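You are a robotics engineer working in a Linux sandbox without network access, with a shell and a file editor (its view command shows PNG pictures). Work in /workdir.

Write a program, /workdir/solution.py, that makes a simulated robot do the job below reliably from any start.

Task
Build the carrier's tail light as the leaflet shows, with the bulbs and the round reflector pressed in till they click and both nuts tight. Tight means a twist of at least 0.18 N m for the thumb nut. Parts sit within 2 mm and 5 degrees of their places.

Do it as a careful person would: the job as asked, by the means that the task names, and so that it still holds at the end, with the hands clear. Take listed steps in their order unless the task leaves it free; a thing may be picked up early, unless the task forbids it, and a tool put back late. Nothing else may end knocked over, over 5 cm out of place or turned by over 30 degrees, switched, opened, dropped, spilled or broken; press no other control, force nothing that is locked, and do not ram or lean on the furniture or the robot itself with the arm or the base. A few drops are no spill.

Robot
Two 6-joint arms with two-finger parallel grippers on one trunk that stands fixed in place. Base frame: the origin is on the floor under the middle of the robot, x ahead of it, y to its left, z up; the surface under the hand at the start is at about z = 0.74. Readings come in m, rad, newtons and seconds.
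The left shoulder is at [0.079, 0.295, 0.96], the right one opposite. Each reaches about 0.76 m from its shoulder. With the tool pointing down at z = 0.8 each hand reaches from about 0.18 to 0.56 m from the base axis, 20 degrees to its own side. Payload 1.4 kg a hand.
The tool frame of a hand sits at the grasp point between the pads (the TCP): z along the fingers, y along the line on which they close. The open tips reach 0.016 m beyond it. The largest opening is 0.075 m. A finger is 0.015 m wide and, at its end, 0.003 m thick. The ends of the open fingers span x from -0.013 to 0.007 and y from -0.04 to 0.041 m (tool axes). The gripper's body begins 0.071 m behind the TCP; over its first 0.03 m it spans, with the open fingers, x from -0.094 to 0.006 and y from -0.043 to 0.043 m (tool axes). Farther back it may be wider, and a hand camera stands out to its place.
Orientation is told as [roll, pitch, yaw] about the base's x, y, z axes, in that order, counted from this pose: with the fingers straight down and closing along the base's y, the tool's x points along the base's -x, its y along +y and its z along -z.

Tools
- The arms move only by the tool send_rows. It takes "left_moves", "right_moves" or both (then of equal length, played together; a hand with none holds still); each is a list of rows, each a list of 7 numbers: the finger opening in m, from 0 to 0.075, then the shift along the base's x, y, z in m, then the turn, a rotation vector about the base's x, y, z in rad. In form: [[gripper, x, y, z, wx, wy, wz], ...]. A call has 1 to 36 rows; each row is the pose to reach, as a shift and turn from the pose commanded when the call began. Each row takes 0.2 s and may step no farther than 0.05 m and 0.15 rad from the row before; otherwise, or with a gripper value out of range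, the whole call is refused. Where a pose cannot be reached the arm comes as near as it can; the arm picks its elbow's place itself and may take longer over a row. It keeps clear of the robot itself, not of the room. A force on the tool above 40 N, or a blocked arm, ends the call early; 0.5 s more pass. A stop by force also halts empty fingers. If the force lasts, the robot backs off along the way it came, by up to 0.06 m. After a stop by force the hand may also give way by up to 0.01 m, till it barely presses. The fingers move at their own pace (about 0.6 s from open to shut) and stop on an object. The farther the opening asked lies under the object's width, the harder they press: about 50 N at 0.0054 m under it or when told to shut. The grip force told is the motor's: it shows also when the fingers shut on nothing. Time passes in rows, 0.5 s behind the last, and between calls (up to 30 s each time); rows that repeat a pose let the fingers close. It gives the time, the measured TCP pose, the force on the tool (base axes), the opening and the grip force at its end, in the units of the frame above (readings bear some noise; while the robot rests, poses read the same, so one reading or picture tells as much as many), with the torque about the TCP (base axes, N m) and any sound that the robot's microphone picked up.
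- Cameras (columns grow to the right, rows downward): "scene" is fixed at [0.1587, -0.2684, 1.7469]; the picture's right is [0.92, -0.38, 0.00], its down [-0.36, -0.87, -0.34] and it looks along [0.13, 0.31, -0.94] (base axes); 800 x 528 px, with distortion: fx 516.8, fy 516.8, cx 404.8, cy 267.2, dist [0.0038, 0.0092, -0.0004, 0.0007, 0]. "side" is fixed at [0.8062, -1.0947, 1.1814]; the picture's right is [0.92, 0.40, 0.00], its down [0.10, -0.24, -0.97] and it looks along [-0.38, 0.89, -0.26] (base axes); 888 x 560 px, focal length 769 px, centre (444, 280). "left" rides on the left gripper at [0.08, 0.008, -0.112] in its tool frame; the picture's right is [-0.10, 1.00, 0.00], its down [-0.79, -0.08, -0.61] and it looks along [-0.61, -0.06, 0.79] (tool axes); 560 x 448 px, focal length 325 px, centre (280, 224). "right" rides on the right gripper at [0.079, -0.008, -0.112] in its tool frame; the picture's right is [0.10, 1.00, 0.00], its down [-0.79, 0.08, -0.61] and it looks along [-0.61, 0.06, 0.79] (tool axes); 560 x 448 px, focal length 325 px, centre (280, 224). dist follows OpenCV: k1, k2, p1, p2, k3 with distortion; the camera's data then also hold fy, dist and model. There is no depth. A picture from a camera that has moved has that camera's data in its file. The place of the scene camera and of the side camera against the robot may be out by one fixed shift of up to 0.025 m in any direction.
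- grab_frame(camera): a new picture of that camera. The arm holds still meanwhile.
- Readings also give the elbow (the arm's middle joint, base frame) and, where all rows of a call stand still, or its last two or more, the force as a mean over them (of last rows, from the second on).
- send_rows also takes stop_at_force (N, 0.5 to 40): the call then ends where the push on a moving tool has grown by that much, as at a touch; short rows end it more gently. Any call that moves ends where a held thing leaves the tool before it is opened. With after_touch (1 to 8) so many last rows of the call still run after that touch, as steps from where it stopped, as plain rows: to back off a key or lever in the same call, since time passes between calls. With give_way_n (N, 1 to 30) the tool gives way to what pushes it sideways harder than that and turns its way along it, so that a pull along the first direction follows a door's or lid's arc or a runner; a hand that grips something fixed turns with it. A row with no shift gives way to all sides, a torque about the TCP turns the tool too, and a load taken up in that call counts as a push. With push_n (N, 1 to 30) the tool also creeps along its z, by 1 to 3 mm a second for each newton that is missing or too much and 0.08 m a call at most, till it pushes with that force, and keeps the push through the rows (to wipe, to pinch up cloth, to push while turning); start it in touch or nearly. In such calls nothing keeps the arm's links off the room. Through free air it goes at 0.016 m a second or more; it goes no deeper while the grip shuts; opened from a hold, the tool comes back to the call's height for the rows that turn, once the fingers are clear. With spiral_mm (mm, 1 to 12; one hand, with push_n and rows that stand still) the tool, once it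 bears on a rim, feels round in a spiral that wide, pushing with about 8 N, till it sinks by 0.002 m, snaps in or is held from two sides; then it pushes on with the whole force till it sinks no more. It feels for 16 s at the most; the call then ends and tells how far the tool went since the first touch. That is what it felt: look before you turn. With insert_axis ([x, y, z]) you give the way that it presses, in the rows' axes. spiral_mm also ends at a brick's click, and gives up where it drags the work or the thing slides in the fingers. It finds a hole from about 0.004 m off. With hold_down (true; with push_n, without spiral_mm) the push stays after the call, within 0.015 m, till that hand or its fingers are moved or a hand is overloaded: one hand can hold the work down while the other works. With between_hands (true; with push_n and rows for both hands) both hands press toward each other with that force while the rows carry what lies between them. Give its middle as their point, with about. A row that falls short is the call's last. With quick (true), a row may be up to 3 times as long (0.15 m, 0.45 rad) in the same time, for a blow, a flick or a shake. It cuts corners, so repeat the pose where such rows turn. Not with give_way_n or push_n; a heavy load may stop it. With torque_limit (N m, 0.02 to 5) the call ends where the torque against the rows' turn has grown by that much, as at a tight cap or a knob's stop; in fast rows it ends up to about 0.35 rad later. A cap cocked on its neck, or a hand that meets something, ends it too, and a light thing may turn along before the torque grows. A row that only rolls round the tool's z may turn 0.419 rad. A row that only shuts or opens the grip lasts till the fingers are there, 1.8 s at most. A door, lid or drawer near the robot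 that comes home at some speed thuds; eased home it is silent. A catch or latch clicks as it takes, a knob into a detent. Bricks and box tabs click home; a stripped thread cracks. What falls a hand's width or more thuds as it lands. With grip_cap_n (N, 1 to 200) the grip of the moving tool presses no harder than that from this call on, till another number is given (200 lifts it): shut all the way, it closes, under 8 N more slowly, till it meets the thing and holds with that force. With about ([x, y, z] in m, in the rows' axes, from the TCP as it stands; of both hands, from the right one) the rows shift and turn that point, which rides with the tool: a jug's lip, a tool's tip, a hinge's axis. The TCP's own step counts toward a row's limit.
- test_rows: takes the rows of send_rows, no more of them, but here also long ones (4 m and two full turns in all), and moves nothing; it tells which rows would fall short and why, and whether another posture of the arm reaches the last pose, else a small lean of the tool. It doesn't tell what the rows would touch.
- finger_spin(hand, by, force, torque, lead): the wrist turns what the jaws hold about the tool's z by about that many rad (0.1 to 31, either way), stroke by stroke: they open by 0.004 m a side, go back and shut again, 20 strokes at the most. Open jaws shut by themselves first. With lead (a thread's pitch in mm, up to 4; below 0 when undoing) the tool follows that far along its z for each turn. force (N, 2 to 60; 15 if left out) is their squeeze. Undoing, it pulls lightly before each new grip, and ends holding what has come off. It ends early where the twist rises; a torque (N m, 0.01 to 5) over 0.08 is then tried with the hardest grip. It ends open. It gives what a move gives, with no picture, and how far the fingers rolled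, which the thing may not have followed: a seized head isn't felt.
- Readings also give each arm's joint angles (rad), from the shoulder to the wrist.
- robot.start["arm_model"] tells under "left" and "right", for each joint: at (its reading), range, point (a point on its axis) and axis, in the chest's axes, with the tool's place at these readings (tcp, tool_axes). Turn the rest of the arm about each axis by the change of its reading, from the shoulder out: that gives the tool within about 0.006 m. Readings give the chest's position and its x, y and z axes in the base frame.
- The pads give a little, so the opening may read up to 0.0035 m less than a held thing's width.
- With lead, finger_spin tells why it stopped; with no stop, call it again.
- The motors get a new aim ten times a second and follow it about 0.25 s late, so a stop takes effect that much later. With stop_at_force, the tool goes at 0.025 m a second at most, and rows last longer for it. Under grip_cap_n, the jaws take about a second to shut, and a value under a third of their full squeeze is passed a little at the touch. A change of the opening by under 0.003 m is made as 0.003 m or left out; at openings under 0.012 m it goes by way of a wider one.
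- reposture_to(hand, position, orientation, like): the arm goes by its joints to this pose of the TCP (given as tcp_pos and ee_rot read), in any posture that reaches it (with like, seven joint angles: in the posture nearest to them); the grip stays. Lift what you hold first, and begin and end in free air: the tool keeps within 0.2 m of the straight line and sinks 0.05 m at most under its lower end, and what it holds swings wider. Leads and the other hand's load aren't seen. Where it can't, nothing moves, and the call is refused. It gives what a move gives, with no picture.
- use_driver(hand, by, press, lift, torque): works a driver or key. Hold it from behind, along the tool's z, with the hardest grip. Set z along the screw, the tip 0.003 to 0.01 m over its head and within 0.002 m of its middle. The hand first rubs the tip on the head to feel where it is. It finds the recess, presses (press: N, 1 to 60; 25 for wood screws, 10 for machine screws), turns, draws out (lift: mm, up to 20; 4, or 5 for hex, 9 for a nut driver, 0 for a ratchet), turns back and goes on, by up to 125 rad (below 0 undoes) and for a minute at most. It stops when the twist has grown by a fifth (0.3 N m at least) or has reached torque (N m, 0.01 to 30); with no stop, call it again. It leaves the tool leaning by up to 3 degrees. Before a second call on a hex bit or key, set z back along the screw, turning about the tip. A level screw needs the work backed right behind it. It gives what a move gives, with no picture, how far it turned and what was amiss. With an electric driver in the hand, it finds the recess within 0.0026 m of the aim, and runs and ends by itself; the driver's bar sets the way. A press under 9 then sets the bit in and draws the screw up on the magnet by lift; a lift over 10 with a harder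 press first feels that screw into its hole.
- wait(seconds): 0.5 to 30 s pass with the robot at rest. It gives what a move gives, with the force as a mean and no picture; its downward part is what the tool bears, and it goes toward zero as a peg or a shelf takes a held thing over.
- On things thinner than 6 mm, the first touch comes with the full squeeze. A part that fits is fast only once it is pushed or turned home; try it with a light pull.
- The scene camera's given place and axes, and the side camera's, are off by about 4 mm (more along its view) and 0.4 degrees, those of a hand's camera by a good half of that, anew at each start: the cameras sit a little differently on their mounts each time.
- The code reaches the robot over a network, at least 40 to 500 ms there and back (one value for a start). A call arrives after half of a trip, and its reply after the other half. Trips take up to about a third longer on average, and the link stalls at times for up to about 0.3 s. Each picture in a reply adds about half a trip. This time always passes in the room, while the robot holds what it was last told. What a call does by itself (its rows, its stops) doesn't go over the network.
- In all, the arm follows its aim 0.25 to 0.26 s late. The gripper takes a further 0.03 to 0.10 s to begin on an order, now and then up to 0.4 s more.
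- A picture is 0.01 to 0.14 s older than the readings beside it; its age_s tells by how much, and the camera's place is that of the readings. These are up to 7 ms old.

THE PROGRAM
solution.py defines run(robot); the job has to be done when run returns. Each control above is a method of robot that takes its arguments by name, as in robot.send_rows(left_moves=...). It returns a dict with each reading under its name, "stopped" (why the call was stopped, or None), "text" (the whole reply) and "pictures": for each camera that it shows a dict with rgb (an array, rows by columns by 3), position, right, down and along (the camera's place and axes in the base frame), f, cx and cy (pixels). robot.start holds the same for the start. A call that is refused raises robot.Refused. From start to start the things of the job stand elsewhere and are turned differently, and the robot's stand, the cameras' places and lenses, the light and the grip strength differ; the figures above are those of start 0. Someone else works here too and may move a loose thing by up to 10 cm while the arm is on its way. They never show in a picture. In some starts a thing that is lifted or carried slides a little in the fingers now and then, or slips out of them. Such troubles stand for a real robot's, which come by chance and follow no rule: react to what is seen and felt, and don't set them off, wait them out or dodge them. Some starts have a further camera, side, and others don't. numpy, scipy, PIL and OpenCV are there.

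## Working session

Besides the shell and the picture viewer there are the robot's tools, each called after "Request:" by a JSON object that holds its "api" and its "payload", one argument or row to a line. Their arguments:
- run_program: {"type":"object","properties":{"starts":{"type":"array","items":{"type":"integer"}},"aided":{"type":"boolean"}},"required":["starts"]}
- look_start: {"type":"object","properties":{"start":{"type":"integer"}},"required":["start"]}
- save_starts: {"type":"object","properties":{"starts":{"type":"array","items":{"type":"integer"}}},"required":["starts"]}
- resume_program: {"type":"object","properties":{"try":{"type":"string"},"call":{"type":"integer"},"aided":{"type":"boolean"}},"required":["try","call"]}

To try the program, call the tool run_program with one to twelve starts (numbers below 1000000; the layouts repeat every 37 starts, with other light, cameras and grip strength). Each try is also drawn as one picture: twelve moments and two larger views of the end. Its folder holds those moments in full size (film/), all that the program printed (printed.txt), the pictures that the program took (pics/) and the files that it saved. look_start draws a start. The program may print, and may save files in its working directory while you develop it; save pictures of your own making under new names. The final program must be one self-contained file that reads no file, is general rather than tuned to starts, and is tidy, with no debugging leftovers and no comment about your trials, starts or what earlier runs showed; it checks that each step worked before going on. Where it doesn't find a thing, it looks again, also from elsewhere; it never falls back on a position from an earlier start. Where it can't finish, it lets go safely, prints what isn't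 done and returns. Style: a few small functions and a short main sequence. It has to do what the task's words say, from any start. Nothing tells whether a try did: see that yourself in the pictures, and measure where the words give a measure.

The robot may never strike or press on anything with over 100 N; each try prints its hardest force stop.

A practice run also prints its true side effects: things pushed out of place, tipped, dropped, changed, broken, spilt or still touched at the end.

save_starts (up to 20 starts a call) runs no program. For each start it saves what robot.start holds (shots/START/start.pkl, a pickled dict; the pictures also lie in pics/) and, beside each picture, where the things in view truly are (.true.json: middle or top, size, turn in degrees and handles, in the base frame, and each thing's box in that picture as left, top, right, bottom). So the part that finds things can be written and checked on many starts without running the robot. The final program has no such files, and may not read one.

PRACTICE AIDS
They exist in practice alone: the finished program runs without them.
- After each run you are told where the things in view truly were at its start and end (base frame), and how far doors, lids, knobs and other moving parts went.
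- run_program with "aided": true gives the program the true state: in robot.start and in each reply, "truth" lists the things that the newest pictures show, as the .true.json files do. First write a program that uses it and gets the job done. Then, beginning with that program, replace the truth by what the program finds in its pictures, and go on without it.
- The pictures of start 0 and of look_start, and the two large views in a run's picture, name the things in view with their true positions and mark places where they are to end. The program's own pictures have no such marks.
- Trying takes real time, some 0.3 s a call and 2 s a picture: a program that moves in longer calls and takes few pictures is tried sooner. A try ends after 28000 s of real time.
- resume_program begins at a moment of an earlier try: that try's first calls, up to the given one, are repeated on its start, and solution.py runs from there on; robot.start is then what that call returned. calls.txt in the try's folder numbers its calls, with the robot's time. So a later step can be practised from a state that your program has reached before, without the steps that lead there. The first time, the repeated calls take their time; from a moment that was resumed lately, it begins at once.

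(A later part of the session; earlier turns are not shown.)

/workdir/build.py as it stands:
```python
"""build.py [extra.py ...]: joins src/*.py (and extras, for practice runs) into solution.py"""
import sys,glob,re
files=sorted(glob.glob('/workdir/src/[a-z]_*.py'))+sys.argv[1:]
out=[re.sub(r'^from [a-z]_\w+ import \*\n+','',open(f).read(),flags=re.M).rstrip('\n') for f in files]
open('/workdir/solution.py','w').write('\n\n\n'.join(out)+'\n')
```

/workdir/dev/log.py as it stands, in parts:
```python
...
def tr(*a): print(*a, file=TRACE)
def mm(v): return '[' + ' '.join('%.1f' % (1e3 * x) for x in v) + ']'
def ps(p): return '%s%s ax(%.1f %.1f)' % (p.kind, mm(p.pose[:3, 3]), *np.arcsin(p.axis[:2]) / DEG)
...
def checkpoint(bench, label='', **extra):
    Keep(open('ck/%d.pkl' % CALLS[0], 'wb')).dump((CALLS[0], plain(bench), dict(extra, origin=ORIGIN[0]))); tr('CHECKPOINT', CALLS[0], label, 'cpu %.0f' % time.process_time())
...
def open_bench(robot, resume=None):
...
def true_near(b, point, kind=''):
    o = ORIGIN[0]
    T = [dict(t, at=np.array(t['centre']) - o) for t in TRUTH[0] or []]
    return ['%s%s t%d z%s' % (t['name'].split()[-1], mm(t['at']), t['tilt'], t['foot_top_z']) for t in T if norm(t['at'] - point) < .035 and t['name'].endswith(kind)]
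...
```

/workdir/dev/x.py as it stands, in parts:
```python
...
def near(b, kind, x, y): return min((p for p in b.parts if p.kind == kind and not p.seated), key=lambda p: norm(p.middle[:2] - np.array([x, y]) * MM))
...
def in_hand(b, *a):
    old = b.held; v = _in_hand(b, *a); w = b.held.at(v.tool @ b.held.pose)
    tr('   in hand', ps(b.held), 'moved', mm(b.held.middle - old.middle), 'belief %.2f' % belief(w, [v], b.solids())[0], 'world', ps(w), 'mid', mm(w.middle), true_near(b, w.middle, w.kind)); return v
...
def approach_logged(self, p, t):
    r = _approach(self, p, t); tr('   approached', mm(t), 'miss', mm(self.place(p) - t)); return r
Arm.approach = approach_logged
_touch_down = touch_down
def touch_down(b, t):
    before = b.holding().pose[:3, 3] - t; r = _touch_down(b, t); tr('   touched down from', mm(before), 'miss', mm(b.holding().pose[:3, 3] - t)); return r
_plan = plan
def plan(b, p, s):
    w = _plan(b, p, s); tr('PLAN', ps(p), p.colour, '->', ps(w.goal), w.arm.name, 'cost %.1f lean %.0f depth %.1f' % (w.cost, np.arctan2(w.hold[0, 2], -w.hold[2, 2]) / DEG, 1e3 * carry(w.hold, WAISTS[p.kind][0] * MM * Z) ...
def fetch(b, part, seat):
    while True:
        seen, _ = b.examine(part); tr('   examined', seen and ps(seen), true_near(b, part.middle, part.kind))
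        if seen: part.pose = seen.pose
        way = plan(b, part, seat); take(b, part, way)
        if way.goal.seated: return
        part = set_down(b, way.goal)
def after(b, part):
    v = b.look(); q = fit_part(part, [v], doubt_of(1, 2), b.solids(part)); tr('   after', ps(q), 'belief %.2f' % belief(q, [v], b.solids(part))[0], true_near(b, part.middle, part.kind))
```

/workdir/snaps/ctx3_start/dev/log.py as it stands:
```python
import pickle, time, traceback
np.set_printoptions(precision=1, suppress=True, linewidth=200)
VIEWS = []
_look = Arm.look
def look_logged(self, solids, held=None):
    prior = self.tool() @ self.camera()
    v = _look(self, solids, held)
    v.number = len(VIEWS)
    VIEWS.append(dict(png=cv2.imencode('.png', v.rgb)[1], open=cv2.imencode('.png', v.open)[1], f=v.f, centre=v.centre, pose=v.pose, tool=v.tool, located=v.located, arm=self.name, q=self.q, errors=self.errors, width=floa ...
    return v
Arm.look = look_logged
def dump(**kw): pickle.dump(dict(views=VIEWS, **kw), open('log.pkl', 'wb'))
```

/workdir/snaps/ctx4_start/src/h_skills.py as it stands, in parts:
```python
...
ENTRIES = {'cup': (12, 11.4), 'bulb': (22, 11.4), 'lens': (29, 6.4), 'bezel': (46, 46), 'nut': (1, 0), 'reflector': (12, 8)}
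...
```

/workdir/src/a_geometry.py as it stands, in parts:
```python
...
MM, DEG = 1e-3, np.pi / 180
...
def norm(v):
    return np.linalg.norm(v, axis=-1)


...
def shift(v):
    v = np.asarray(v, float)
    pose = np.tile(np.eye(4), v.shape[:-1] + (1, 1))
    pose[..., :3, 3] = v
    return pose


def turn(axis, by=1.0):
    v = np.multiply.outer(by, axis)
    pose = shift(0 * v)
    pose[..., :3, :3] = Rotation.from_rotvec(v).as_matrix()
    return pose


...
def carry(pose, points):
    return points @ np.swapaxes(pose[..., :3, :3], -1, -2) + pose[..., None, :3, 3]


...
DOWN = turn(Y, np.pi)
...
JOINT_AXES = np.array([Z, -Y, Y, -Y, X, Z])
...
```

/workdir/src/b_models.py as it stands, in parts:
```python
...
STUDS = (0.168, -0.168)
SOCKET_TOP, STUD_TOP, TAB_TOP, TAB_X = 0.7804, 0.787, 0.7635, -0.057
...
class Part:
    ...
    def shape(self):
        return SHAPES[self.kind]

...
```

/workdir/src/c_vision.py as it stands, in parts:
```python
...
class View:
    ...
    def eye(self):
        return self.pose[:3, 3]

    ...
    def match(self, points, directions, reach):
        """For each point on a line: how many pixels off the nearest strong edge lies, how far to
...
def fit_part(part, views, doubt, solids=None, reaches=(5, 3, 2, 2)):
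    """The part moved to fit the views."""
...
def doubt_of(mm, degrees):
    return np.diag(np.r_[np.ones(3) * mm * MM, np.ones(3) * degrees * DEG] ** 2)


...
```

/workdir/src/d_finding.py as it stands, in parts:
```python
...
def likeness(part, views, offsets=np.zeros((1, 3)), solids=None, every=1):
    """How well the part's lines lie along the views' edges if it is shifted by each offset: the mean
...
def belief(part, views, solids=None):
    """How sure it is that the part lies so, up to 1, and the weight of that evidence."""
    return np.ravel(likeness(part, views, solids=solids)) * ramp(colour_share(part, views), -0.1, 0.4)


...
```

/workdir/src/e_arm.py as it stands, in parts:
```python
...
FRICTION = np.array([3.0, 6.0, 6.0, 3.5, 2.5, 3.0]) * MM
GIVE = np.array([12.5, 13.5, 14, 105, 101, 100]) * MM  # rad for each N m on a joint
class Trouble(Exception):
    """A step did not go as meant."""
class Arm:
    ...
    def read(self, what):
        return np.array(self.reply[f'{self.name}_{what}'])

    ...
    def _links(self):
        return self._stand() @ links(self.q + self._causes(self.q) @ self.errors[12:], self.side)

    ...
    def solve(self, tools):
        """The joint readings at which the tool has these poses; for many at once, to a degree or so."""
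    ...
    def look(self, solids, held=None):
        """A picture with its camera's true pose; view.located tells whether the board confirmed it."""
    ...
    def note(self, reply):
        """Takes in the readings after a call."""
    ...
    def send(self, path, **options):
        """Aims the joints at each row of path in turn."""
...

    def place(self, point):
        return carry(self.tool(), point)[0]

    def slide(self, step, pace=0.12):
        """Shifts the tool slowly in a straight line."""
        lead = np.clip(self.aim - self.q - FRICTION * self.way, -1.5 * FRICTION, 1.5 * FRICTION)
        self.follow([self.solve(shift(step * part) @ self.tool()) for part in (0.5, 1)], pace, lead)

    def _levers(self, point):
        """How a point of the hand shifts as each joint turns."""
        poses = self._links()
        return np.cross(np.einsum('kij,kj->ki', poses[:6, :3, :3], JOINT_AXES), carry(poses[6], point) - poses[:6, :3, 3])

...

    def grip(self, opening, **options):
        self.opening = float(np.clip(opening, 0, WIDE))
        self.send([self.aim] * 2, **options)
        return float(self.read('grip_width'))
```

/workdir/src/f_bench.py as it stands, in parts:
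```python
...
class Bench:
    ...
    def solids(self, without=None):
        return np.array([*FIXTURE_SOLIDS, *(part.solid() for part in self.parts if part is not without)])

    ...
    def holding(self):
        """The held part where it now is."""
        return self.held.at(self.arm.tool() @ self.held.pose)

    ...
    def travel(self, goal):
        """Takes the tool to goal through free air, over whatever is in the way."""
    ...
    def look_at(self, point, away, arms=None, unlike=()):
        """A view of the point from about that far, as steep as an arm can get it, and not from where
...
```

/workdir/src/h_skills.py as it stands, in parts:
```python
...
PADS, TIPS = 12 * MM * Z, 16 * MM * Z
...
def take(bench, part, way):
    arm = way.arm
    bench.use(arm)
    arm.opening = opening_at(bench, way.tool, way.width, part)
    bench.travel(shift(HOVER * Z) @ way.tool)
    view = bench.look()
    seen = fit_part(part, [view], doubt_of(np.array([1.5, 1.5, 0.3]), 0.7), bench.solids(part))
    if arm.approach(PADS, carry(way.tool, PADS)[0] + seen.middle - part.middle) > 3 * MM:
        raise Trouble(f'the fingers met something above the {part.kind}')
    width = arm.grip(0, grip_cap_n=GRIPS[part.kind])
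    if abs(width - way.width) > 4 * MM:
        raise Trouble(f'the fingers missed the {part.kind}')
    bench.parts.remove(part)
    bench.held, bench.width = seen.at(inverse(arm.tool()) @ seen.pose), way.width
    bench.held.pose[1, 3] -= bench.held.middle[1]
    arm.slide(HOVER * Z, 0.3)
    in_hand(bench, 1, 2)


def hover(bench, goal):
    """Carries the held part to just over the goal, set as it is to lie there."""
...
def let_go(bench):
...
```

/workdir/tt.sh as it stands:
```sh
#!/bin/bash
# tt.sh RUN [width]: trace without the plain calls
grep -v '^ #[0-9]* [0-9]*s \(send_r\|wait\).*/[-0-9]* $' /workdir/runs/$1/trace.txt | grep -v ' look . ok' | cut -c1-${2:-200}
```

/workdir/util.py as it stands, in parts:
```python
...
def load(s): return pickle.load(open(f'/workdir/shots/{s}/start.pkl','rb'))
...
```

```bash
cd /workdir && ./tt.sh 019_start0 190 | grep -v examined | sed 's/ moved.*belief/ b/; s/ mid \[[^]]*\]//'
```

```text
PLAN lens[-151.8 154.0 749.1] ax(0.1 0.3) orange -> lens[0.0 112.0 762.6] ax(0.0 0.0) left cost 0.1 lean 0 depth 7.5 tool z [-0.0, -0.0, -1.0]
   approached [-151.9 154.7 782.5] miss [-0.1 0.3 -1.6]
   in hand lens[-1.8 -0.4 43.7] ax(-0.7 0.3) b 0.68 world lens[-147.6 150.0 780.0] ax(-0.2 0.4) ['lens[-149.0 151.0 804.0] t1 z[0.78, 0.82
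   in hand lens[-1.1 -0.3 43.2] ax(-1.2 0.3) b 0.55 world lens[-2.8 108.6 804.5] ax(0.5 -0.5) ['lens[-2.0 108.0 828.0] t0 z[0.804, 0.852]']
   approached [0.0 112.0 774.0] miss [1.4 -1.1 1.4]
   in hand lens[-1.3 -0.3 43.2] ax(-1.0 0.3) b 0.61 world lens[1.5 110.8 775.0] ax(1.0 1.2) ['lens[2.0 111.0 798.0] t2 z[0.773, 0.823]']
   touched down from [0.0 0.2 14.6] miss [-0.4 0.9 0.9]
   after lens[-0.2 112.2 763.6] ax(0.1 -0.2) belief 0.69 ['lens[0.0 112.0 787.0] t0 z[0.763, 0.811]']
CHECKPOINT 774 lens cpu 2
PLAN lens[-149.7 31.3 748.8] ax(-0.3 -0.4) red -> lens[0.0 56.0 762.6] ax(0.0 0.0) left cost 0.1 lean 0 depth 7.5 tool z [0.01, 0.01, -1.0]
   approached [-149.6 31.3 782.2] miss [0.5 -0.8 -0.6]
   in hand lens[0.2 -1.1 45.0] ax(-1.0 1.7) b 0.68 world lens[-146.4 28.4 778.9] ax(-0.1 0.7) ['lens[-149.0 29.0 804.0] t1 z[0.78, 0.828]']
   in hand lens[0.6 -1.1 44.7] ax(-1.3 1.7) b 0.55 world lens[-3.4 57.6 802.3] ax(0.2 -0.9) ['lens[-3.0 57.0 826.0] t1 z[0.802, 0.85]']
   approached [0.0 56.0 774.0] miss [-0.1 0.3 -0.1]
   in hand lens[1.0 -1.1 44.7] ax(-1.6 1.6) b 0.60 world lens[-1.5 56.5 774.1] ax(-0.2 -0.1) ['lens[-2.0 56.0 798.0] t1 z[0.773, 0.822]']
   touched down from [1.3 -0.9 8.0] miss [0.3 0.0 0.7]
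   after lens[-0.4 56.4 764.0] ax(0.2 -1.0) belief 0.61 ['lens[0.0 56.0 787.0] t0 z[0.763, 0.811]']
CHECKPOINT 817 lens cpu 3
PLAN lens[-118.7 -344.2 745.2] ax(0.1 -12.9) red -> lens[0.0 0.0 762.6] ax(0.0 0.0) right cost 0.1 lean 0 depth 7.5 tool z [-0.0, 0.22, -0.97]
   approached [-119.3 -351.5 778.0] miss [0.2 -0.1 -1.0]
   in hand lens[0.9 -0.5 43.8] ax(-1.2 0.7) b 0.69 world lens[-117.9 -344.5 776.5] ax(0.1 -12.6) ['lens[-118.0 -350.0 800.0] t12 z[0.769,
   in hand lens[2.0 -0.8 43.1] ax(-1.9 1.0) b 0.60 world lens[-1.4 -2.5 804.1] ax(0.0 0.9) ['lens[-1.0 -2.0 827.0] t0 z[0.803, 0.852]']
   approached [0.0 0.0 774.0] miss [-0.0 0.4 0.1]
   in hand lens[1.7 -0.8 43.0] ax(-1.7 0.9) b 0.62 world lens[-0.3 0.7 773.4] ax(-0.9 0.8) ['lens[0.0 1.0 798.0] t1 z[0.773, 0.822]']
   touched down from [-0.0 0.2 11.2] miss [-0.2 -0.7 0.9]
   after lens[-0.1 -0.2 763.3] ax(-0.4 0.3) belief 0.60 ['lens[0.0 0.0 787.0] t0 z[0.763, 0.811]']
CHECKPOINT 865 lens cpu 4
PLAN lens[-166.9 -128.2 749.7] ax(0.1 0.1) white -> lens[0.0 -56.0 762.6] ax(0.0 0.0) right cost 0.1 lean 0 depth 7.5 tool z [-0.0, -0.0, -1.0]
 #872 look r UNLOCATED tool [-171.8 -127.0 822.7] corr [0.0 0.0 0.0] n 348 0.55
   approached [-168.4 -128.0 783.2] miss [0.2 0.3 1.0]
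 #882 look r UNLOCATED tool [-167.6 -127.5 826.4] corr [0.0 0.0 0.0] n 380 0.58
   in hand lens[-1.0 0.4 44.7] ax(-1.6 -0.7) b 0.42 world lens[-165.6 -127.3 781.8] ax(0.3 0.1) ['lens[-165.0 -127.0 804.0] t1 z[0.78, 0.
   in hand lens[-0.8 0.3 44.3] ax(-1.6 -0.8) b 0.58 world lens[-3.6 -56.6 802.6] ax(0.3 0.3) ['lens[-3.0 -56.0 826.0] t1 z[0.802, 0.851]']
   approached [0.0 -56.0 774.0] miss [-0.2 0.1 -0.7]
   in hand lens[-1.2 0.3 44.3] ax(-1.2 -0.8) b 0.62 world lens[-0.5 -55.0 772.6] ax(-0.3 -0.5) ['lens[0.0 -55.0 796.0] t1 z[0.771, 0.821]']
   touched down from [0.1 0.3 13.3] miss [-0.4 -0.6 1.2]
   after lens[-0.2 -56.0 764.4] ax(-0.0 0.3) belief 0.71 ['lens[0.0 -56.0 787.0] t0 z[0.763, 0.811]']
CHECKPOINT 917 lens cpu 6
PLAN lens[-161.9 344.6 745.3] ax(-0.1 12.9) red -> lens[0.0 -112.0 762.6] ax(0.0 0.0) left cost 0.8 lean 0 depth 12.5 tool z [0.0, -0.22, -0.97]
   approached [-162.1 353.4 782.9] miss [0.3 0.3 -0.7]
   in hand lens[0.9 0.7 49.8] ax(-1.5 -1.2) b 0.56 world lens[-159.0 347.1 774.6] ax(-0.1 12.5) ['lens[-159.0 352.0 798.0] t13 z[0.767, 0.82
   in hand lens[-0.1 1.0 49.2] ax(0.5 -1.5) b 0.68 world lens[-5.0 -109.5 802.9] ax(-0.2 -1.9) ['lens[-5.0 -110.0 826.0] t3 z[0.801, 0.852]
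   approached [0.0 -112.0 774.0] miss [2.3 -1.7 0.1]
   in hand lens[-0.3 1.0 49.2] ax(0.6 -1.4) b 0.68 world lens[1.9 -113.8 773.9] ax(-2.7 -1.3) ['lens[1.0 -114.0 797.0] t4 z[0.771, 0.823]']
   touched down from [0.0 -0.3 13.2] miss [-0.0 -0.8 2.2]
   after lens[0.2 -112.6 765.2] ax(-1.9 -1.8) belief 0.63 ['lens[0.0 -112.0 787.0] t0 z[0.763, 0.811]']
CHECKPOINT 980 lens cpu 7
```

```bash
cd /workdir && cat > tmp/l3.py <<'E'
import numpy as np,sys,re
np.set_printoptions(precision=1,suppress=True,linewidth=200)
T={int(m[1]):m[2] for l in open(f'/workdir/runs/{sys.argv[1]}/trace.txt') for m in [re.match(r' #(\d+) .*(tcp\[.*?\] F\[.*?\])',l)] if m}
for l in open(f'/workdir/runs/{sys.argv[1]}/lags.txt'):
    w=l.split(); n=int(w[0]); v=np.array(w[5:],float).reshape(4,6)*1e3
    if int(sys.argv[2])<=n<=int(sys.argv[3]): print(n,w[3][:4],'da',(v[2]-v[1]).round().astype(int),'dq',(v[3]-v[0]).round().astype(int),'lag',(v[2]-v[3]).round().astype(int),T.get(n))
print('q',v[3] if 0 else '')
E
grep -n "approached \[0.0 112\|approached \[0.0 -112" -B1 runs/019_start0/trace.txt | cut -c1-60; ./py tmp/l3.py 019_start0 742 764
```

```text
72- #766 990s send_r l n1 [4.9 -2.4 10.3]  tcp[374.2 127.6 8
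73:   approached [0.0 112.0 774.0] miss [1.4 -1.1 1.4]
--
320- #974 1236s send_r l n1 [-2.7 1.7 -0.2]  tcp[368.9 -103.
321:   approached [0.0 -112.0 774.0] miss [2.3 -1.7 0.1]
742 cent da [ 0  0  0 14  0  0] dq [ 3 -4 -2  2  0  0] lag [-5  5  4  4 -2  5] tcp[372.6 127.9 826.5] F[-3.1  1.4 -0.3]
743 foll da [  3 -18  18  30   0  -3] dq [  0 -13  16  34   0  -2] lag [-2  1  6 -1 -2  4] tcp[373.2 127.4 817.9] F[-5.5  3.1  0.6]
744 cent da [ 0  0  0 -6 -2  0] dq [ 2  1  2 -1  0  0] lag [-4 -1  4 -6 -4  4] tcp[372.8 128.5 818.0] F[ 5.9 -3.8 -1.4]
745 cent da [ 0  0  0  0 -5  0] dq [-3  0  5  3 -7  0] lag [ 0 -1 -1 -9 -2  4] tcp[370.9 126.9 817.0] F[ 4.  -2.1 -0.3]
746 cent da [ 0  0  0 16  8  0] dq [ 3 -3  1 13  1  0] lag [-4  2 -2 -6  4  4] tcp[373.6 127.0 815.4] F[-1.   0.6  0.4]
747 cent da [ 0  0  0 -6  0  0] dq [ 1 -4 -1  0  4  0] lag [ -5   6  -1 -12   0   4] tcp[373.7 128.1 814.2] F[-2.1  0.7 -0.1]
748 foll da [  3  15 -16  -8   0  -2] dq [  1   2 -12 -16   1  -2] lag [-2 19 -5 -3 -1  3] tcp[374.7 128.2 817.8] F[-4.   1.  -0.9]
749 cent da [ 0  0  0 -7 -8  0] dq [ 1  1 -1 -2 -6 -1] lag [-3 18 -3 -8 -3  4] tcp[374.4 127.7 818.4] F[-1.2  1.7 -0.5]
750 cent da [ 0  0  0 -6 -4  0] dq [ 2  2  1  0 -4  0] lag [ -5  16  -4 -14  -3   4] tcp[374.3 127.8 818.8] F[ 0.9 -0.6 -1. ]
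751 cent da [ 0  0  0 -6 -3  0] dq [-2  0 -1 -7 -4  0] lag [ -4  16  -4 -13  -2   5] tcp[372.5 127.5 819.3] F[-0.6  0.   1.1]
752 foll da [  1 -16  14  17   0  -3] dq [ 1 -3  4  5  0 -2] lag [-4  3  6 -1 -2  4] tcp[372.2 128.3 817.2] F[ 0.3 -0.1  0.5]
753 cent da [0 0 0 7 0 0] dq [-3  0  6  8  0  1] lag [-2  3  0 -2 -2  3] tcp[371.5 127.5 815.9] F[-2.7  0.4 -1.2]
754 cent da [0 0 0 8 6 0] dq [ 4  1  6 14  0 -3] lag [-5  2 -6 -8  4  6] tcp[373.4 128.1 814.5] F[-0.3 -0.2 -0.6]
755 cent da [ 0  0  0 -3 -8  0] dq [-2  0 -2 -2  0  2] lag [ -3   2  -4 -10  -4   3] tcp[373.1 127.2 814.9] F[ 0.4 -0.7  0. ]
756 cent da [ 0  0  0 -4  0  0] dq [ 0 -1  0 -7  0  0] lag [-3  3 -4 -7 -5  4] tcp[371.8 128.1 815.0] F[-1.6  1.3 -0.2]
757 foll da [  0  12 -12  -8   0   0] dq [ 2  3 -6 -4 -4  1] lag [ -5  12  -9 -10   0   2] tcp[373.2 127.2 817.3] F[ 2.  -1.5 -1.2]
758 cent da [ 0  0  0 -4  6  0] dq [ 1  0 -6 -6  0 -1] lag [-5 12 -3 -8  5  3] tcp[374.0 127.1 818.7] F[ 0.5 -0.2 -0.9]
759 cent da [ 0  0  0 -6  2  0] dq [-1 -1 -4 -8  7 -1] lag [-4 13  1 -7  0  4] tcp[373.9 128.0 819.4] F[ 1.6 -0.4 -0.6]
760 cent da [ 0  0  0 -4 -6  0] dq [ 2  1  1 -4 -9 -1] lag [-6 12  0 -6  3  5] tcp[372.6 127.9 819.9] F[-1.5  0.6 -1. ]
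761 cent da [0 0 0 0 2 0] dq [1 0 0 0 2 1] lag [-7 12  1 -6  3  3] tcp[373.0 128.4 819.9] F[-5.2  2.3 -0.6]
762 foll da [  5 -14  15  15   0   0] dq [ 2 -2  9 10  1  2] lag [-4  0  7 -1  2  2] tcp[372.3 129.9 817.1] F[-2.3 -0.4  2.5]
763 cent da [  0   0   0   9 -10   0] dq [-2 -1  4  6 -3 -2] lag [-2  1  2  2 -5  4] tcp[371.5 129.0 815.8] F[-1.4 -0.1  0.7]
764 cent da [ 0  0  0  7 -3  0] dq [ 1 -2  2 13 -4 -1] lag [-3  3  0 -4 -4  5] tcp[373.1 127.7 814.4] F[ 1.8 -0.6 -0.5]
q 
```

```bash
cd /workdir && cat > dev/e2.py <<'E'
def run(robot):
    b = open_bench(robot, '/workdir/runs/019_start0/ck/980.pkl'); arm = b.arm; D = []
    b.travel(shift([0, .112, .86]) @ turn(Z, -.3) @ DOWN); arm.slide(-.01 * Z)
    def rec(l): D.append((l, arm.q, arm.aim, arm.place(.03 * Z), arm.read('joint angles')))
    e = np.eye(6); rec('start')
    for name, step, n, hold, opt in [('still', 0, 1, 0, {}), ('tiny', 1e-5, 1, 0, {}), ('small', 1e-3, 1, 0, {}), ('j3', 8e-3, 1, 0, {}), ('j3 n4', 8e-3, 4, 0, {}), ('j3 hold', 8e-3, 1, 3, {}), ('j3 saf', 8e-3, 1, 0, dict(stop_at_force=39)), ('j3 quick', 8e-3, 1, 0, dict(quick=True))]:
        for k in range(10):
            a = arm.aim + e[3] * step * (1 if k % 4 < 2 else -1)
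            arm.send([*np.linspace(arm.aim, a, n + 1)[1:], *[a] * hold], **opt); rec(name)
    pickle.dump(D, open('D.pkl', 'wb'))
E
./py build.py dev/log.py dev/x.py dev/e2.py
```

```text
(no output)
```

Request:
{"api": "resume_program", "payload": {
  "try": "019_start0",
  "call": 980
}}

```text
start 0: the program crashed; ended at 1326 s after 73 calls; force stops 0; side effects: none; picture: runs/020_start0/film.png
truly, at the start (base frame, m): reflector cup middle [0.463, 0.322, 0.76], turned -90.0 degrees; orange lens middle [0.221, 0.174, 0.773], turned 143.0 degrees; reflector cup middle [0.52, 0.297, 0.756], turned 88.0 degrees; red lens middle [0.223, 0.051, 0.773], turned 91.0 degrees; reflector cup middle [0.391, 0.322, 0.76], turned -90.0 degrees; red lens middle [0.254, -0.33, 0.769], turned -54.0 degrees; reflector cup middle [0.31, 0.257, 0.76], turned 57.0 degrees; white lens middle [0.206, -0.108, 0.773], turned 121.0 degrees; reflector cup middle [0.305, 0.37, 0.757], turned -161.0 degrees; red lens middle [0.211, 0.37, 0.769], turned 144.0 degrees; lens bezel middle [0.47, 0.02, 0.763], turned -90.0 degrees; push-fit bulb middle [0.4, -0.206, 0.767], turned -90.0 degrees; push-fit bulb middle [0.4, -0.248, 0.767], turned -90.0 degrees; push-fit bulb middle [0.541, -0.251, 0.749], turned 123.0 degrees; push-fit bulb middle [0.198, -0.198, 0.758], turned -6.0 degrees; push-fit bulb middle [0.372, -0.287, 0.758], turned 87.0 degrees
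truly, at the end (base frame, m): reflector cup middle [0.373, -0.035, 0.78], turned -141.0 degrees; orange lens middle [0.373, 0.132, 0.787], turned 150.0 degrees; reflector cup middle [0.372, 0.02, 0.78], turned 46.0 degrees; red lens middle [0.373, 0.076, 0.787], turned 71.0 degrees; reflector cup middle [0.373, 0.076, 0.78], turned -130.0 degrees; red lens middle [0.373, 0.02, 0.787], turned 70.0 degrees; reflector cup middle [0.374, 0.132, 0.78], turned 40.0 degrees; white lens middle [0.373, -0.035, 0.787], turned -170.0 degrees; reflector cup middle [0.373, -0.092, 0.78], turned 93.0 degrees; red lens middle [0.373, -0.092, 0.787], turned -172.0 degrees; lens bezel middle [0.47, 0.02, 0.763], turned -90.0 degrees; push-fit bulb middle [0.373, 0.132, 0.787], turned -168.0 degrees; push-fit bulb middle [0.373, 0.076, 0.787], turned 46.0 degrees; push-fit bulb middle [0.373, -0.092, 0.787], turned 81.0 degrees; push-fit bulb middle [0.373, 0.02, 0.787], turned -99.0 degrees; push-fit bulb middle [0.373, -0.036, 0.787], turned -26.0 degrees
Traceback (most recent call last):
  File "solution.py", line 1428, in run
    arm.send([*np.linspace(arm.aim, a, n + 1)[1:], *[a] * hold], **opt); rec(name)
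    ~~~~~~~~^^^^^^^^^^^^^^^^^^^^^^^^^^^^^^^^^^^^^^^^^^^^^^^^^^^^^^^^^^^
  File "solution.py", line 1388, in send_logged
    q0, a0 = self.q, self.aim; r = _send(self, path, **o)
                                   ~~~~~^^^^^^^^^^^^^^^^^
  File "solution.py", line 870, in send
    reply = self.note(self.robot.send_rows(**{f'{self.name}_moves': rows}, **options))
                      ~~~~~~~~~~~~~~~~~~~~^^^^^^^^^^^^^^^^^^^^^^^^^^^^^^^^^^^^^^^^^^^
  File "solution.py", line 1346, in call
    opts = {k: (np.round(v, 2).tolist() if k != 'hand' else v) for k, v in kw.items() if not k.endswith('_moves')}
                ~~~~~~~~^^^^^^
numpy._core._exceptions._UFuncOutputCastingError: Cannot cast ufunc 'multiply' output from dtype('float64') to dtype('bool') with casting rule 'same_kind'
```

```bash
cd /workdir && cat > tmp/l4.py <<'E'
import pickle,sys,numpy as np
np.set_printoptions(precision=1,suppress=True,linewidth=200)
D=pickle.load(open(f'/workdir/runs/{sys.argv[1]}/D.pkl','rb'))
for name in dict.fromkeys(d[0] for d in D[1:]):
    I=[i for i,d in enumerate(D) if d[0]==name]
    dq=np.array([D[i][1]-D[i-1][1] for i in I])*1e3; dp=np.array([D[i][3]-D[i-1][3] for i in I])*1e3
    print(name,'rms dq',np.sqrt((dq**2).mean(0)),'rms dp',np.sqrt((dp**2).mean(0)),'j3',dq[:,3].round().astype(int))
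E
./py tmp/l4.py 020_start0
```

```text
Traceback (most recent call last):
  File "/workdir/tmp/l4.py", line 3, in <module>
    D=pickle.load(open(f'/workdir/runs/{sys.argv[1]}/D.pkl','rb'))
                  ~~~~^^^^^^^^^^^^^^^^^^^^^^^^^^^^^^^^^^^^^^^^^^^
FileNotFoundError: [Errno 2] No such file or directory: '/workdir/runs/020_start0/D.pkl'
```

```bash
cd /workdir && sed -i "s/(np.round(v, 2).tolist() if k != 'hand' else v)/(v if isinstance(v, (str, bool)) else np.round(v, 2).tolist())/" dev/log.py && ./py - <<'E'
import numpy as np
np.set_printoptions(precision=1,suppress=True,linewidth=200)
L=[np.array(l.split()[5:],float).reshape(4,6)*1e3 for l in open('/workdir/runs/020_start0/lags.txt')][-70:]
for k,name in enumerate(['still','tiny','small','j3','j3 n4','j3 hold','j3 saf']):
    dq=np.array([v[3]-v[0] for v in L[10*k:10*k+10]])
    print(name,'rms dq',np.sqrt((dq**2).mean(0)),'j3',dq[:,3].round().astype(int),'j0',dq[:,0].round().astype(int))
E
```

```text
still rms dq [0.1 0.2 0.3 0.4 0.  0.1] j3 [ 0  0  0  0  0  0 -1  0  0  0] j0 [0 0 0 0 0 0 0 0 0 0]
tiny rms dq [0.1 0.1 0.3 0.3 0.  0.1] j3 [0 0 0 0 0 1 0 0 0 0] j0 [0 0 0 0 0 0 0 0 0 0]
small rms dq [0.7 0.5 0.8 0.8 0.1 0.6] j3 [ 0  0  0  0 -2  0  0  2  0  0] j0 [ 0  0  0  0  1 -1  0 -1  1  0]
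j3 rms dq [1.5 1.5 2.6 6.8 1.6 1. ] j3 [  7   8 -11  -5   1   9  -5   2  -2   9] j0 [-2  2  2 -1 -1  0  1 -2 -2  2]
j3 n4 rms dq [ 1.3  1.2  5.1 11.1  0.8  1.1] j3 [  8  14  -1 -23  11  13  -9  -5   5   5] j0 [-2  0  1  1 -2  0  1 -1 -2  2]
j3 hold rms dq [1.  1.3 3.6 8.1 1.1 1.4] j3 [ 3 15 -8 -6  0 14 -9 -3  4  3] j0 [ 1 -1  0  1  1  0  0  0  2 -2]
j3 saf rms dq [1.6 0.8 2.8 5.7 0.9 2. ] j3 [ 3 10  0 -7  4  7  2 -8 -4  5] j0 [ 0  2 -1  1 -2  2  0  1 -2 -3]
```

```bash
cd /workdir
./py - <<'E'
p='/workdir/src/e_arm.py'; s=open(p).read()
a=s.index("    def place("); b=s.index("    def slide(")
s=s[:a]+s[b:]
a=s.index("    def _levers("); b=s.index("    def grip(")
s=s[:a]+'''    def _levers(self, points):
        """How points of the hand shift as each joint turns."""
        poses = self._links()
        axes = np.einsum('kij,kj->ki', poses[:6, :3, :3], JOINT_AXES)
        return np.cross(axes[:, None], carry(poses[6], points) - poses[:6, None, :3, 3])

    def height(self, points, targets):
        return (carry(self.tool(), points) - targets)[:, 2].mean()

    def centre(self, points, targets):
        """Brings points of the hand right over their targets, by the wrist alone, which has the least friction."""
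        for _ in range(6):
            miss = (targets - carry(self.tool(), points))[:, :2]
            if norm(miss).max() < 0.5 * MM:
                break
            step = np.r_[0, 0, 0, np.linalg.lstsq(self._levers(points)[3:, :, :2].reshape(3, -1).T, miss.ravel())[0]]
            slack = np.sign(step) * np.maximum(FRICTION - np.sign(step) * (self.aim - self.q), 0)
            self.send([self.aim + (abs(step) > MM) * (0.7 * slack + np.clip(0.9 * step, -0.04, 0.04))])

    def approach(self, points, targets):
        """Lowers points of the hand to their targets in short steps, centring them after each.
        Gives the height at which they stay over the targets."""
        height = np.inf
        for steps_left in range(7, -1, -1):
            self.centre(points, targets)
            before, height = height, self.height(points, targets)
            if -2.5 * MM < height < 1.5 * MM or height > max(3 * MM, before - MM) or not steps_left:
                return height
            self.slide(-(height - 0.5 * MM * np.sign(height)) / np.ceil(abs(height) / (14 * MM)) * Z)

    def press(self, tool, point, force):
        """Lets a point of the hand push down with this force, without drifting from that pose."""
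        aim = self.solve(tool) - GIVE * self._levers(point)[:, 0, 2] * force
        self.send([*np.linspace(self.aim, aim, int(abs(aim - self.aim).max() / 0.025) + 2)[1:], aim])

'''+s[b:]
open(p,'w').write(s)
p='/workdir/src/h_skills.py'; s=open(p).read()
a=s.index("def touch_down(")
s=s[:a]+'''def marks(part):
    """The points of a part that have to come over their places."""
    return carry(part.pose, np.outer([1, -1], 0.112 * Y) if part.kind == 'bezel' else 0 * X)


def touch_down(bench, places):
    """Lowers the held part straight on until it rests; gives how far over its place that is."""
    arm, points = bench.arm, marks(bench.held)
    arm.slide(-(arm.height(points, places) + 3 * MM) * Z)
    return arm.height(points, places)


def set_down(bench, goal):
    hover(bench, goal)
    bench.arm.approach(marks(bench.held), marks(goal) + 4 * MM * Z)
    if touch_down(bench, marks(goal)) > 4 * MM:
        raise Trouble(f'the {goal.kind} met something on its way down')
    return let_go(bench)


def insert(bench, seat):
    hover(bench, seat)
    arm, places = bench.arm, marks(seat)
    places = places[::int(np.sign(bench.holding().pose[1, 1] * seat.pose[1, 1]))]
    mouths = places + ENTRIES[seat.kind][1] * MM * Z
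    for aside in (0 * X, 0 * X, X, -X, Y, -Y):
        arm.approach(marks(bench.held), mouths + 5 * MM * Z)
        in_hand(bench, 0.3, 0.5)
        arm.centre(marks(bench.held), mouths + 1.2 * MM * aside)
        if touch_down(bench, places) < 3 * MM:
            return let_go(bench)
        arm.slide((10 * MM - arm.height(marks(bench.held), mouths)) * Z)
    raise Trouble(f'the {seat.kind} does not go into its seat')


def press_home(bench, part):
    """Presses on the part with the shut fingertips until it clicks."""
    arm, top = bench.arm, carry(part.pose, part.shape.height * Z)
    arm.grip(0)
    arm.approach(TIPS, top + 3 * MM * Z)
    tool = shift((top - carry(arm.tool(), TIPS))[0]) @ arm.tool()
    for force in (4, 10, 16, 22, 28, 34):
        if not arm.sounds:
            arm.press(tool, TIPS, force)
    arm.press(tool, TIPS, 0)
    arm.slide(20 * MM * Z, 0.3)
    return bool(arm.sounds)
'''
s=s.replace("carry(way.tool, PADS)[0] + seen","carry(way.tool, PADS) + seen")
open(p,'w').write(s)
p='/workdir/dev/x.py'; s=open(p).read()
s=s.replace("tr('   approached', mm(t), 'miss', mm(self.place(p) - t))","tr('   approached', mm(t[0]), 'miss', *map(mm, carry(self.tool(), p) - t))")
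s=s.replace("before = b.holding().pose[:3, 3] - t; r = _touch_down(b, t); tr('   touched down from', mm(before), 'miss', mm(b.holding().pose[:3, 3] - t))","before = marks(b.holding()) - t; r = _touch_down(b, t); tr('   touched down from', *map(mm, before), 'miss', *map(mm, marks(b.holding()) - t))")
open(p,'w').write(s)
E
cat > dev/e2.py <<'E'
def run(robot):
    b = open_bench(robot, '/workdir/runs/019_start0/ck/980.pkl')
    seat = Part('bezel', shift([0, 0, .7657]), '', True)
    part = next(p for p in b.parts if p.kind == 'bezel')
    V = [b.look_at(part.middle + y * Y, .25) for y in (.1, -.1)]
    part.pose = fit_part(part, V, doubt_of(np.array([3, 3, 1]), np.array([.3, .3, 1])), b.solids(part)).pose
    tr('bezel', ps(part), 'yaw %.2f' % (part.pose[1, 0] / DEG), belief(part, V, b.solids(part)), likeness(part, V))
    take(b, part, plan(b, part, seat)); checkpoint(b, 'bezel held')
    part = insert(b, seat); after(b, part); part.pose, part.seated = seat.pose, True
    checkpoint(b, 'bezel')
E
sed -i "s/return np.ravel(likeness(part, views, solids=solids)) \* ramp(colour_share(part, views), -0.1, 0.4)/return np.ravel(likeness(part, views, solids=solids)) * (ramp(colour_share(part, views), -0.1, 0.4) if part.colour else 1)/" src/d_finding.py; ./py build.py dev/log.py dev/x.py dev/e2.py
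```

```text
(no output)
```

Request:
{"api": "resume_program", "payload": {
  "try": "019_start0",
  "call": 980,
  "aided": true
}}

```text
start 0: the program ran to its end; ended at 1292 s after 41 calls; force stops 0; side effects: none; picture: runs/021_start0/film.png
truly, at the start (base frame, m): reflector cup middle [0.463, 0.322, 0.76], turned -90.0 degrees; orange lens middle [0.221, 0.174, 0.773], turned 143.0 degrees; reflector cup middle [0.52, 0.297, 0.756], turned 88.0 degrees; red lens middle [0.223, 0.051, 0.773], turned 91.0 degrees; reflector cup middle [0.391, 0.322, 0.76], turned -90.0 degrees; red lens middle [0.254, -0.33, 0.769], turned -54.0 degrees; reflector cup middle [0.31, 0.257, 0.76], turned 57.0 degrees; white lens middle [0.206, -0.108, 0.773], turned 121.0 degrees; reflector cup middle [0.305, 0.37, 0.757], turned -161.0 degrees; red lens middle [0.211, 0.37, 0.769], turned 144.0 degrees; lens bezel middle [0.47, 0.02, 0.763], turned -90.0 degrees; push-fit bulb middle [0.4, -0.206, 0.767], turned -90.0 degrees; push-fit bulb middle [0.4, -0.248, 0.767], turned -90.0 degrees; push-fit bulb middle [0.541, -0.251, 0.749], turned 123.0 degrees; push-fit bulb middle [0.198, -0.198, 0.758], turned -6.0 degrees; push-fit bulb middle [0.372, -0.287, 0.758], turned 87.0 degrees
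truly, at the end (base frame, m): orange lens middle [0.373, 0.132, 0.787], turned 150.0 degrees; red lens middle [0.373, 0.076, 0.787], turned 71.0 degrees; red lens middle [0.373, 0.02, 0.787], turned 70.0 degrees; white lens middle [0.373, -0.036, 0.787], turned -170.0 degrees; red lens middle [0.373, -0.092, 0.787], turned -172.0 degrees; lens bezel middle [0.373, 0.019, 0.77], turned -90.0 degrees; thumb nut middle [0.465, -0.212, 0.758], turned -90.0 degrees; thumb nut middle [0.442, -0.281, 0.758], turned 85.0 degrees; round reflex reflector middle [0.251, -0.2, 0.757], turned 51.0 degrees; tail light housing middle [0.35, 0.02, 0.768], turned -90.0 degrees; tail light kit board middle [0.345, 0.02, 0.749], turned -90.0 degrees; tail light leaflet middle [0.683, 0.033, 0.873], turned -90.0 degrees; folded green t-shirt middle [0.574, -0.494, 0.769], turned -89.0 degrees; folded green t-shirt middle [0.591, -0.489, 0.749], turned -91.0 degrees
```

```bash
cd /workdir && ./tt.sh 021_start0 250
```

```text
bezel bezel[96.9 -0.0 759.4] ax(0.0 -0.0) yaw -0.02 [  0.7 172.7] (array([0.7]), array([172.7]))
PLAN bezel[96.9 -0.0 759.4] ax(0.0 -0.0)  -> bezel[0.0 0.0 765.7] ax(0.0 0.0) left cost 1.1 lean -10 depth 12.5 tool z [-0.0, -0.17, -0.98]
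   approached [97.0 1.3 764.5] miss [-0.2 0.1 -2.4]
 #1006 look l UNLOCATED tool [96.9 3.5 800.5] corr [0.0 0.0 0.0] n 39 0.57
   in hand bezel[-0.3 -0.0 15.3] ax(-9.4 -0.0) moved [-0.3 -0.0 0.1] belief 0.69 world bezel[96.8 0.9 785.4] ax(0.4 -0.5) mid [96.8 0.8 789.9] ['bezel[96.0 1.0 789.0] t1 z[0.782, 0.795]']
CHECKPOINT 1006 bezel held cpu 1
   in hand bezel[-0.3 -0.0 15.4] ax(-9.4 -0.0) moved [-0.0 -0.0 0.0] belief 0.67 world bezel[-1.3 2.7 817.8] ax(0.6 -0.7) mid [-1.2 2.7 822.3] ['bezel[-1.0 3.0 822.0] t1 z[0.816, 0.829]']
   approached [0.0 112.0 816.7] miss [0.3 -0.3 1.3] [-0.6 -0.3 1.7]
   in hand bezel[-0.4 -0.0 15.4] ax(-9.4 -0.1) moved [-0.0 -0.0 0.0] belief 0.65 world bezel[-0.8 -1.0 818.2] ax(0.2 0.1) mid [-0.7 -1.0 822.7] ['bezel[-1.0 -1.0 823.0] t0 z[0.817, 0.828]']
   touched down from [-0.4 -0.1 53.0] [0.3 -0.1 52.5] miss [0.1 -0.5 0.4] [0.9 -0.5 -0.4]
   after bezel[1.2 -0.6 767.3] ax(0.5 0.9) belief 0.61 ['bezel[0.0 -1.0 770.0] t0 z[0.766, 0.775]']
CHECKPOINT 1021 bezel cpu 1
```

```bash
cd /workdir && cat > dev/e2.py <<'E'
def run(robot):
    b = open_bench(robot, '/workdir/runs/021_start0/ck/1021.pkl')
    next(p for p in b.parts if p.kind == 'bezel').pose = shift([0, 0, .766])
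    seat = Part('nut', shift([0, STUDS[1], .775]), 'brass', True)
    part = near(b, 'nut', 90, -232)
    fetch(b, part, seat); arm = b.arm
    top = replace(seat, pose=shift([0, STUDS[1], STUD_TOP]))
    hover(b, top)
    arm.approach(marks(b.held), marks(top) + 4 * MM * Z); in_hand(b, .3, .5); arm.centre(marks(b.held), marks(top))
    touch_down(b, marks(top)); in_hand(b, .3, .5); tr('q', arm.q.round(2).tolist(), 'tool x', arm.tool()[:3, 0].round(2).tolist())
    checkpoint(b, 'nut on stud')
    for by in (1, 3, 10):
        r = arm.note(b.robot.finger_spin(hand=arm.name, by=by, lead=1.0, force=15)); tr(r['text']); tr('q', arm.q.round(2).tolist(), mm(arm.tool()[:3, 3]))
        b.held = None; b.look(); tr(true_near(b, top.middle, 'nut'), [t for t in TRUTH[0] if 'nut' in t['name']])
E
./py build.py dev/log.py dev/x.py dev/e2.py
```

```text
(no output)
```

Request:
{"api": "resume_program", "payload": {
  "try": "021_start0",
  "call": 1021,
  "aided": true
}}

```text
start 0: the program ran to its end; ended at 1463 s after 51 calls; force stops 0; side effects: none; picture: runs/022_start0/film.png
truly, at the start (base frame, m): reflector cup middle [0.463, 0.322, 0.76], turned -90.0 degrees; orange lens middle [0.221, 0.174, 0.773], turned 143.0 degrees; reflector cup middle [0.52, 0.297, 0.756], turned 88.0 degrees; red lens middle [0.223, 0.051, 0.773], turned 91.0 degrees; reflector cup middle [0.391, 0.322, 0.76], turned -90.0 degrees; red lens middle [0.254, -0.33, 0.769], turned -54.0 degrees; reflector cup middle [0.31, 0.257, 0.76], turned 57.0 degrees; white lens middle [0.206, -0.108, 0.773], turned 121.0 degrees; reflector cup middle [0.305, 0.37, 0.757], turned -161.0 degrees; red lens middle [0.211, 0.37, 0.769], turned 144.0 degrees; lens bezel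 middle [0.47, 0.02, 0.763], turned -90.0 degrees; push-fit bulb middle [0.4, -0.206, 0.767], turned -90.0 degrees; push-fit bulb middle [0.4, -0.248, 0.767], turned -90.0 degrees; push-fit bulb middle [0.541, -0.251, 0.749], turned 123.0 degrees; push-fit bulb middle [0.198, -0.198, 0.758], turned -6.0 degrees; push-fit bulb middle [0.372, -0.287, 0.758], turned 87.0 degrees
truly, at the end (base frame, m): orange lens middle [0.373, 0.132, 0.787], turned 150.0 degrees; red lens middle [0.374, 0.076, 0.787], turned 71.0 degrees; red lens middle [0.374, 0.02, 0.787], turned 70.0 degrees; white lens middle [0.374, -0.036, 0.787], turned -171.0 degrees; red lens middle [0.374, -0.092, 0.787], turned -172.0 degrees; lens bezel middle [0.374, 0.019, 0.77], turned -90.0 degrees; thumb nut middle [0.374, -0.148, 0.79], turned -156.0 degrees; thumb nut middle [0.442, -0.281, 0.758], turned 85.0 degrees; round reflex reflector middle [0.251, -0.2, 0.757], turned 51.0 degrees; tail light housing middle [0.35, 0.02, 0.768], turned -90.0 degrees; tail light kit board middle [0.345, 0.02, 0.749], turned -90.0 degrees; tail light leaflet middle [0.683, 0.033, 0.873], turned -90.0 degrees; green crew t-shirt middle [0.544, 0.559, 0.797], its own corners (two of the hem, then the upper outer ends) [[0.452, 0.595, 0.746], [0.491, 0.565, 0.745], [0.436, 0.47, 0.754], [0.455, 0.53, 0.745]], the middle of its top edge [0.582, 0.554, 0.841], 11% lying open; shirt basket middle [0.54, 0.56, 0.762], turned 90.0 degrees; folded green t-shirt middle [0.591, -0.489, 0.749], turned -91.0 degrees; folded green t-shirt middle [0.574, -0.494, 0.769], turned -89.0 degrees
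```

```bash
cd /workdir && ./tt.sh 022_start0 520 | grep -v '^left_\|^chest\|^clock\|^right_elb\|^right_grip'
```

```text
   examined nut[91.8 -231.9 749.0] ax(0.1 -0.3) ['nut[92.0 -232.0 758.0] t0 z[0.749, 0.768]']
PLAN nut[91.8 -231.9 749.0] ax(0.1 -0.3) brass -> nut[0.0 -168.0 775.0] ax(0.0 0.0) right cost 0.2 lean 0 depth 10.0 tool z [-0.0, 0.0, -1.0]
   approached [90.8 -232.1 761.5] miss [0.5 0.0 0.3]
   in hand nut[-1.6 -0.0 25.0] ax(1.2 -0.1) moved [-0.3 -0.1 0.0] belief 0.49 world nut[94.3 -230.6 778.0] ax(-1.4 -0.6) mid [94.0 -230.7 787.5] ['nut[94.0 -231.0 788.0] t1 z[0.778, 0.797]']
   in hand nut[-1.6 -0.1 25.1] ax(0.3 -0.1) moved [-0.1 -0.1 0.1] belief 0.50 world nut[2.1 -167.4 801.4] ax(1.2 0.1) mid [2.3 -167.4 810.9] ['nut[3.0 -167.0 811.0] t1 z[0.801, 0.821]']
   approached [0.0 -168.0 791.0] miss [-0.2 0.1 -0.6]
   in hand nut[-1.5 -0.2 25.1] ax(0.2 -0.1) moved [0.0 -0.1 0.0] belief 0.51 world nut[-0.4 -168.4 790.9] ax(1.3 0.1) mid [-0.2 -168.4 800.4] ['nut[0.0 -168.0 800.0] t1 z[0.791, 0.81]']
   touched down from [-0.3 -0.1 3.6] miss [0.1 0.1 -2.2]
   in hand nut[-1.5 -0.2 25.1] ax(0.2 -0.1) moved [0.0 -0.0 -0.0] belief 0.54 world nut[-0.4 -167.3 785.2] ax(1.3 0.2) mid [-0.2 -167.3 794.7] ['nut[0.0 -167.0 795.0] t1 z[0.785, 0.805]']
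q [0.44, 0.97, 1.49, 0.54, 0.0, -0.27] tool x [-0.98, -0.18, 0.03]
CHECKPOINT 1066 nut on stud cpu 1
 #1067 1352s finger r n0  {'hand': 'right', 'by': 1, 'lead': 1.0, 'force': 15} tcp[370.9 -140.0 805.8] F[ 1.2  0.1 -0.6] w39.6/0 fingers rolled: 0.995 | strokes: 1
right_tcp_pos: [0.3709, -0.14, 0.8058]
right_ee_rot: [0.005, -0.007, -0.817]
right_contact_force: [1.2, 0.1, -0.6]
right_mean force: [2.28, 0.83, -0.16]
right_ft_torque: [-0.07, 0.04, 0.05]
right_joint angles: [0.361, 0.531, 0.0, 1.876, 0.728, 1.574, 1.176]
fingers rolled: 0.995
strokes: 1
q [0.36, 1.04, 1.64, 0.6, -0.0, -1.18] [-2.6 -164.8 805.9]
['nut[0.0 -168.0 790.0] t0 z[0.781, 0.8]'] [{'name': 'thumb nut', 'centre': [0.373, -0.148, 0.79], 'size': [0.026, 0.025, 0.019], 'yaw': -154.0, 'tilt': 0, 'foot_top_z': [0.781, 0.8]}, {'name': 'thumb nut', 'centre': [0.442, -0.281, 0.758], 'size': [0.026, 0.025, 0.019], 'yaw': 85.0, 'tilt': 0, 'foot_top_z': [0.749, 0.768]}]
 #1069 1388s finger r n0  {'hand': 'right', 'by': 3, 'lead': 1.0, 'force': 15} tcp[372.8 -138.1 803.9] F[ 3.7  1.4 -0.2] w25.2/12 fingers rolled: 0.052 | strokes: 3 | stopped: the arm has no room for the strokes
right_tcp_pos: [0.3728, -0.1381, 0.8039]
right_ee_rot: [0.024, 0.009, -1.662]
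right_contact_force: [3.7, 1.4, -0.2]
right_ft_torque: [0.02, -0.04, 0.07]
right_joint angles: [0.367, 0.419, 0.0, 2.066, 0.63, 1.573, 2.028]
fingers rolled: 0.052
strokes: 3
stopped: the arm has no room for the strokes
q [0.37, 1.15, 1.83, 0.7, -0.0, -2.03] [-0.4 -163.8 802.6]
['nut[-1.0 -168.0 790.0] t0 z[0.781, 0.8]'] [{'name': 'thumb nut', 'centre': [0.372, -0.148, 0.79], 'size': [0.026, 0.025, 0.019], 'yaw': -156.0, 'tilt': 0, 'foot_top_z': [0.781, 0.8]}, {'name': 'thumb nut', 'centre': [0.442, -0.281, 0.758], 'size': [0.026, 0.025, 0.019], 'yaw': 85.0, 'tilt': 0, 'foot_top_z': [0.749, 0.768]}]
 #1071 1463s finger r n0  {'hand': 'right', 'by': 10, 'lead': 1.0, 'force': 15} tcp[372.9 -140.4 794.5] F[-2.2  0.   0.6] w74.9/0 fingers rolled: 0.052 | strokes: 3
right_tcp_pos: [0.3729, -0.1404, 0.7945]
right_ee_rot: [-0.002, 0.023, -1.696]
right_contact_force: [-2.2, 0.0, 0.6]
right_mean force: [-2.09, 0.07, 0.92]
right_ft_torque: [0.03, 0.07, 0.01]
right_joint angles: [0.351, 0.449, 0.0, 2.07, 0.614, 1.55, 2.047]
fingers rolled: 0.052
strokes: 3
q [0.35, 1.12, 1.83, 0.72, 0.02, -2.05] [-0.5 -164.8 793.5]
['nut[1.0 -168.0 790.0] t0 z[0.781, 0.8]'] [{'name': 'thumb nut', 'centre': [0.374, -0.148, 0.79], 'size': [0.026, 0.025, 0.019], 'yaw': -156.0, 'tilt': 0, 'foot_top_z': [0.781, 0.8]}, {'name': 'thumb nut', 'centre': [0.442, -0.281, 0.758], 'size': [0.026, 0.025, 0.019], 'yaw': 85.0, 'tilt': 0, 'foot_top_z': [0.749, 0.768]}]
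```

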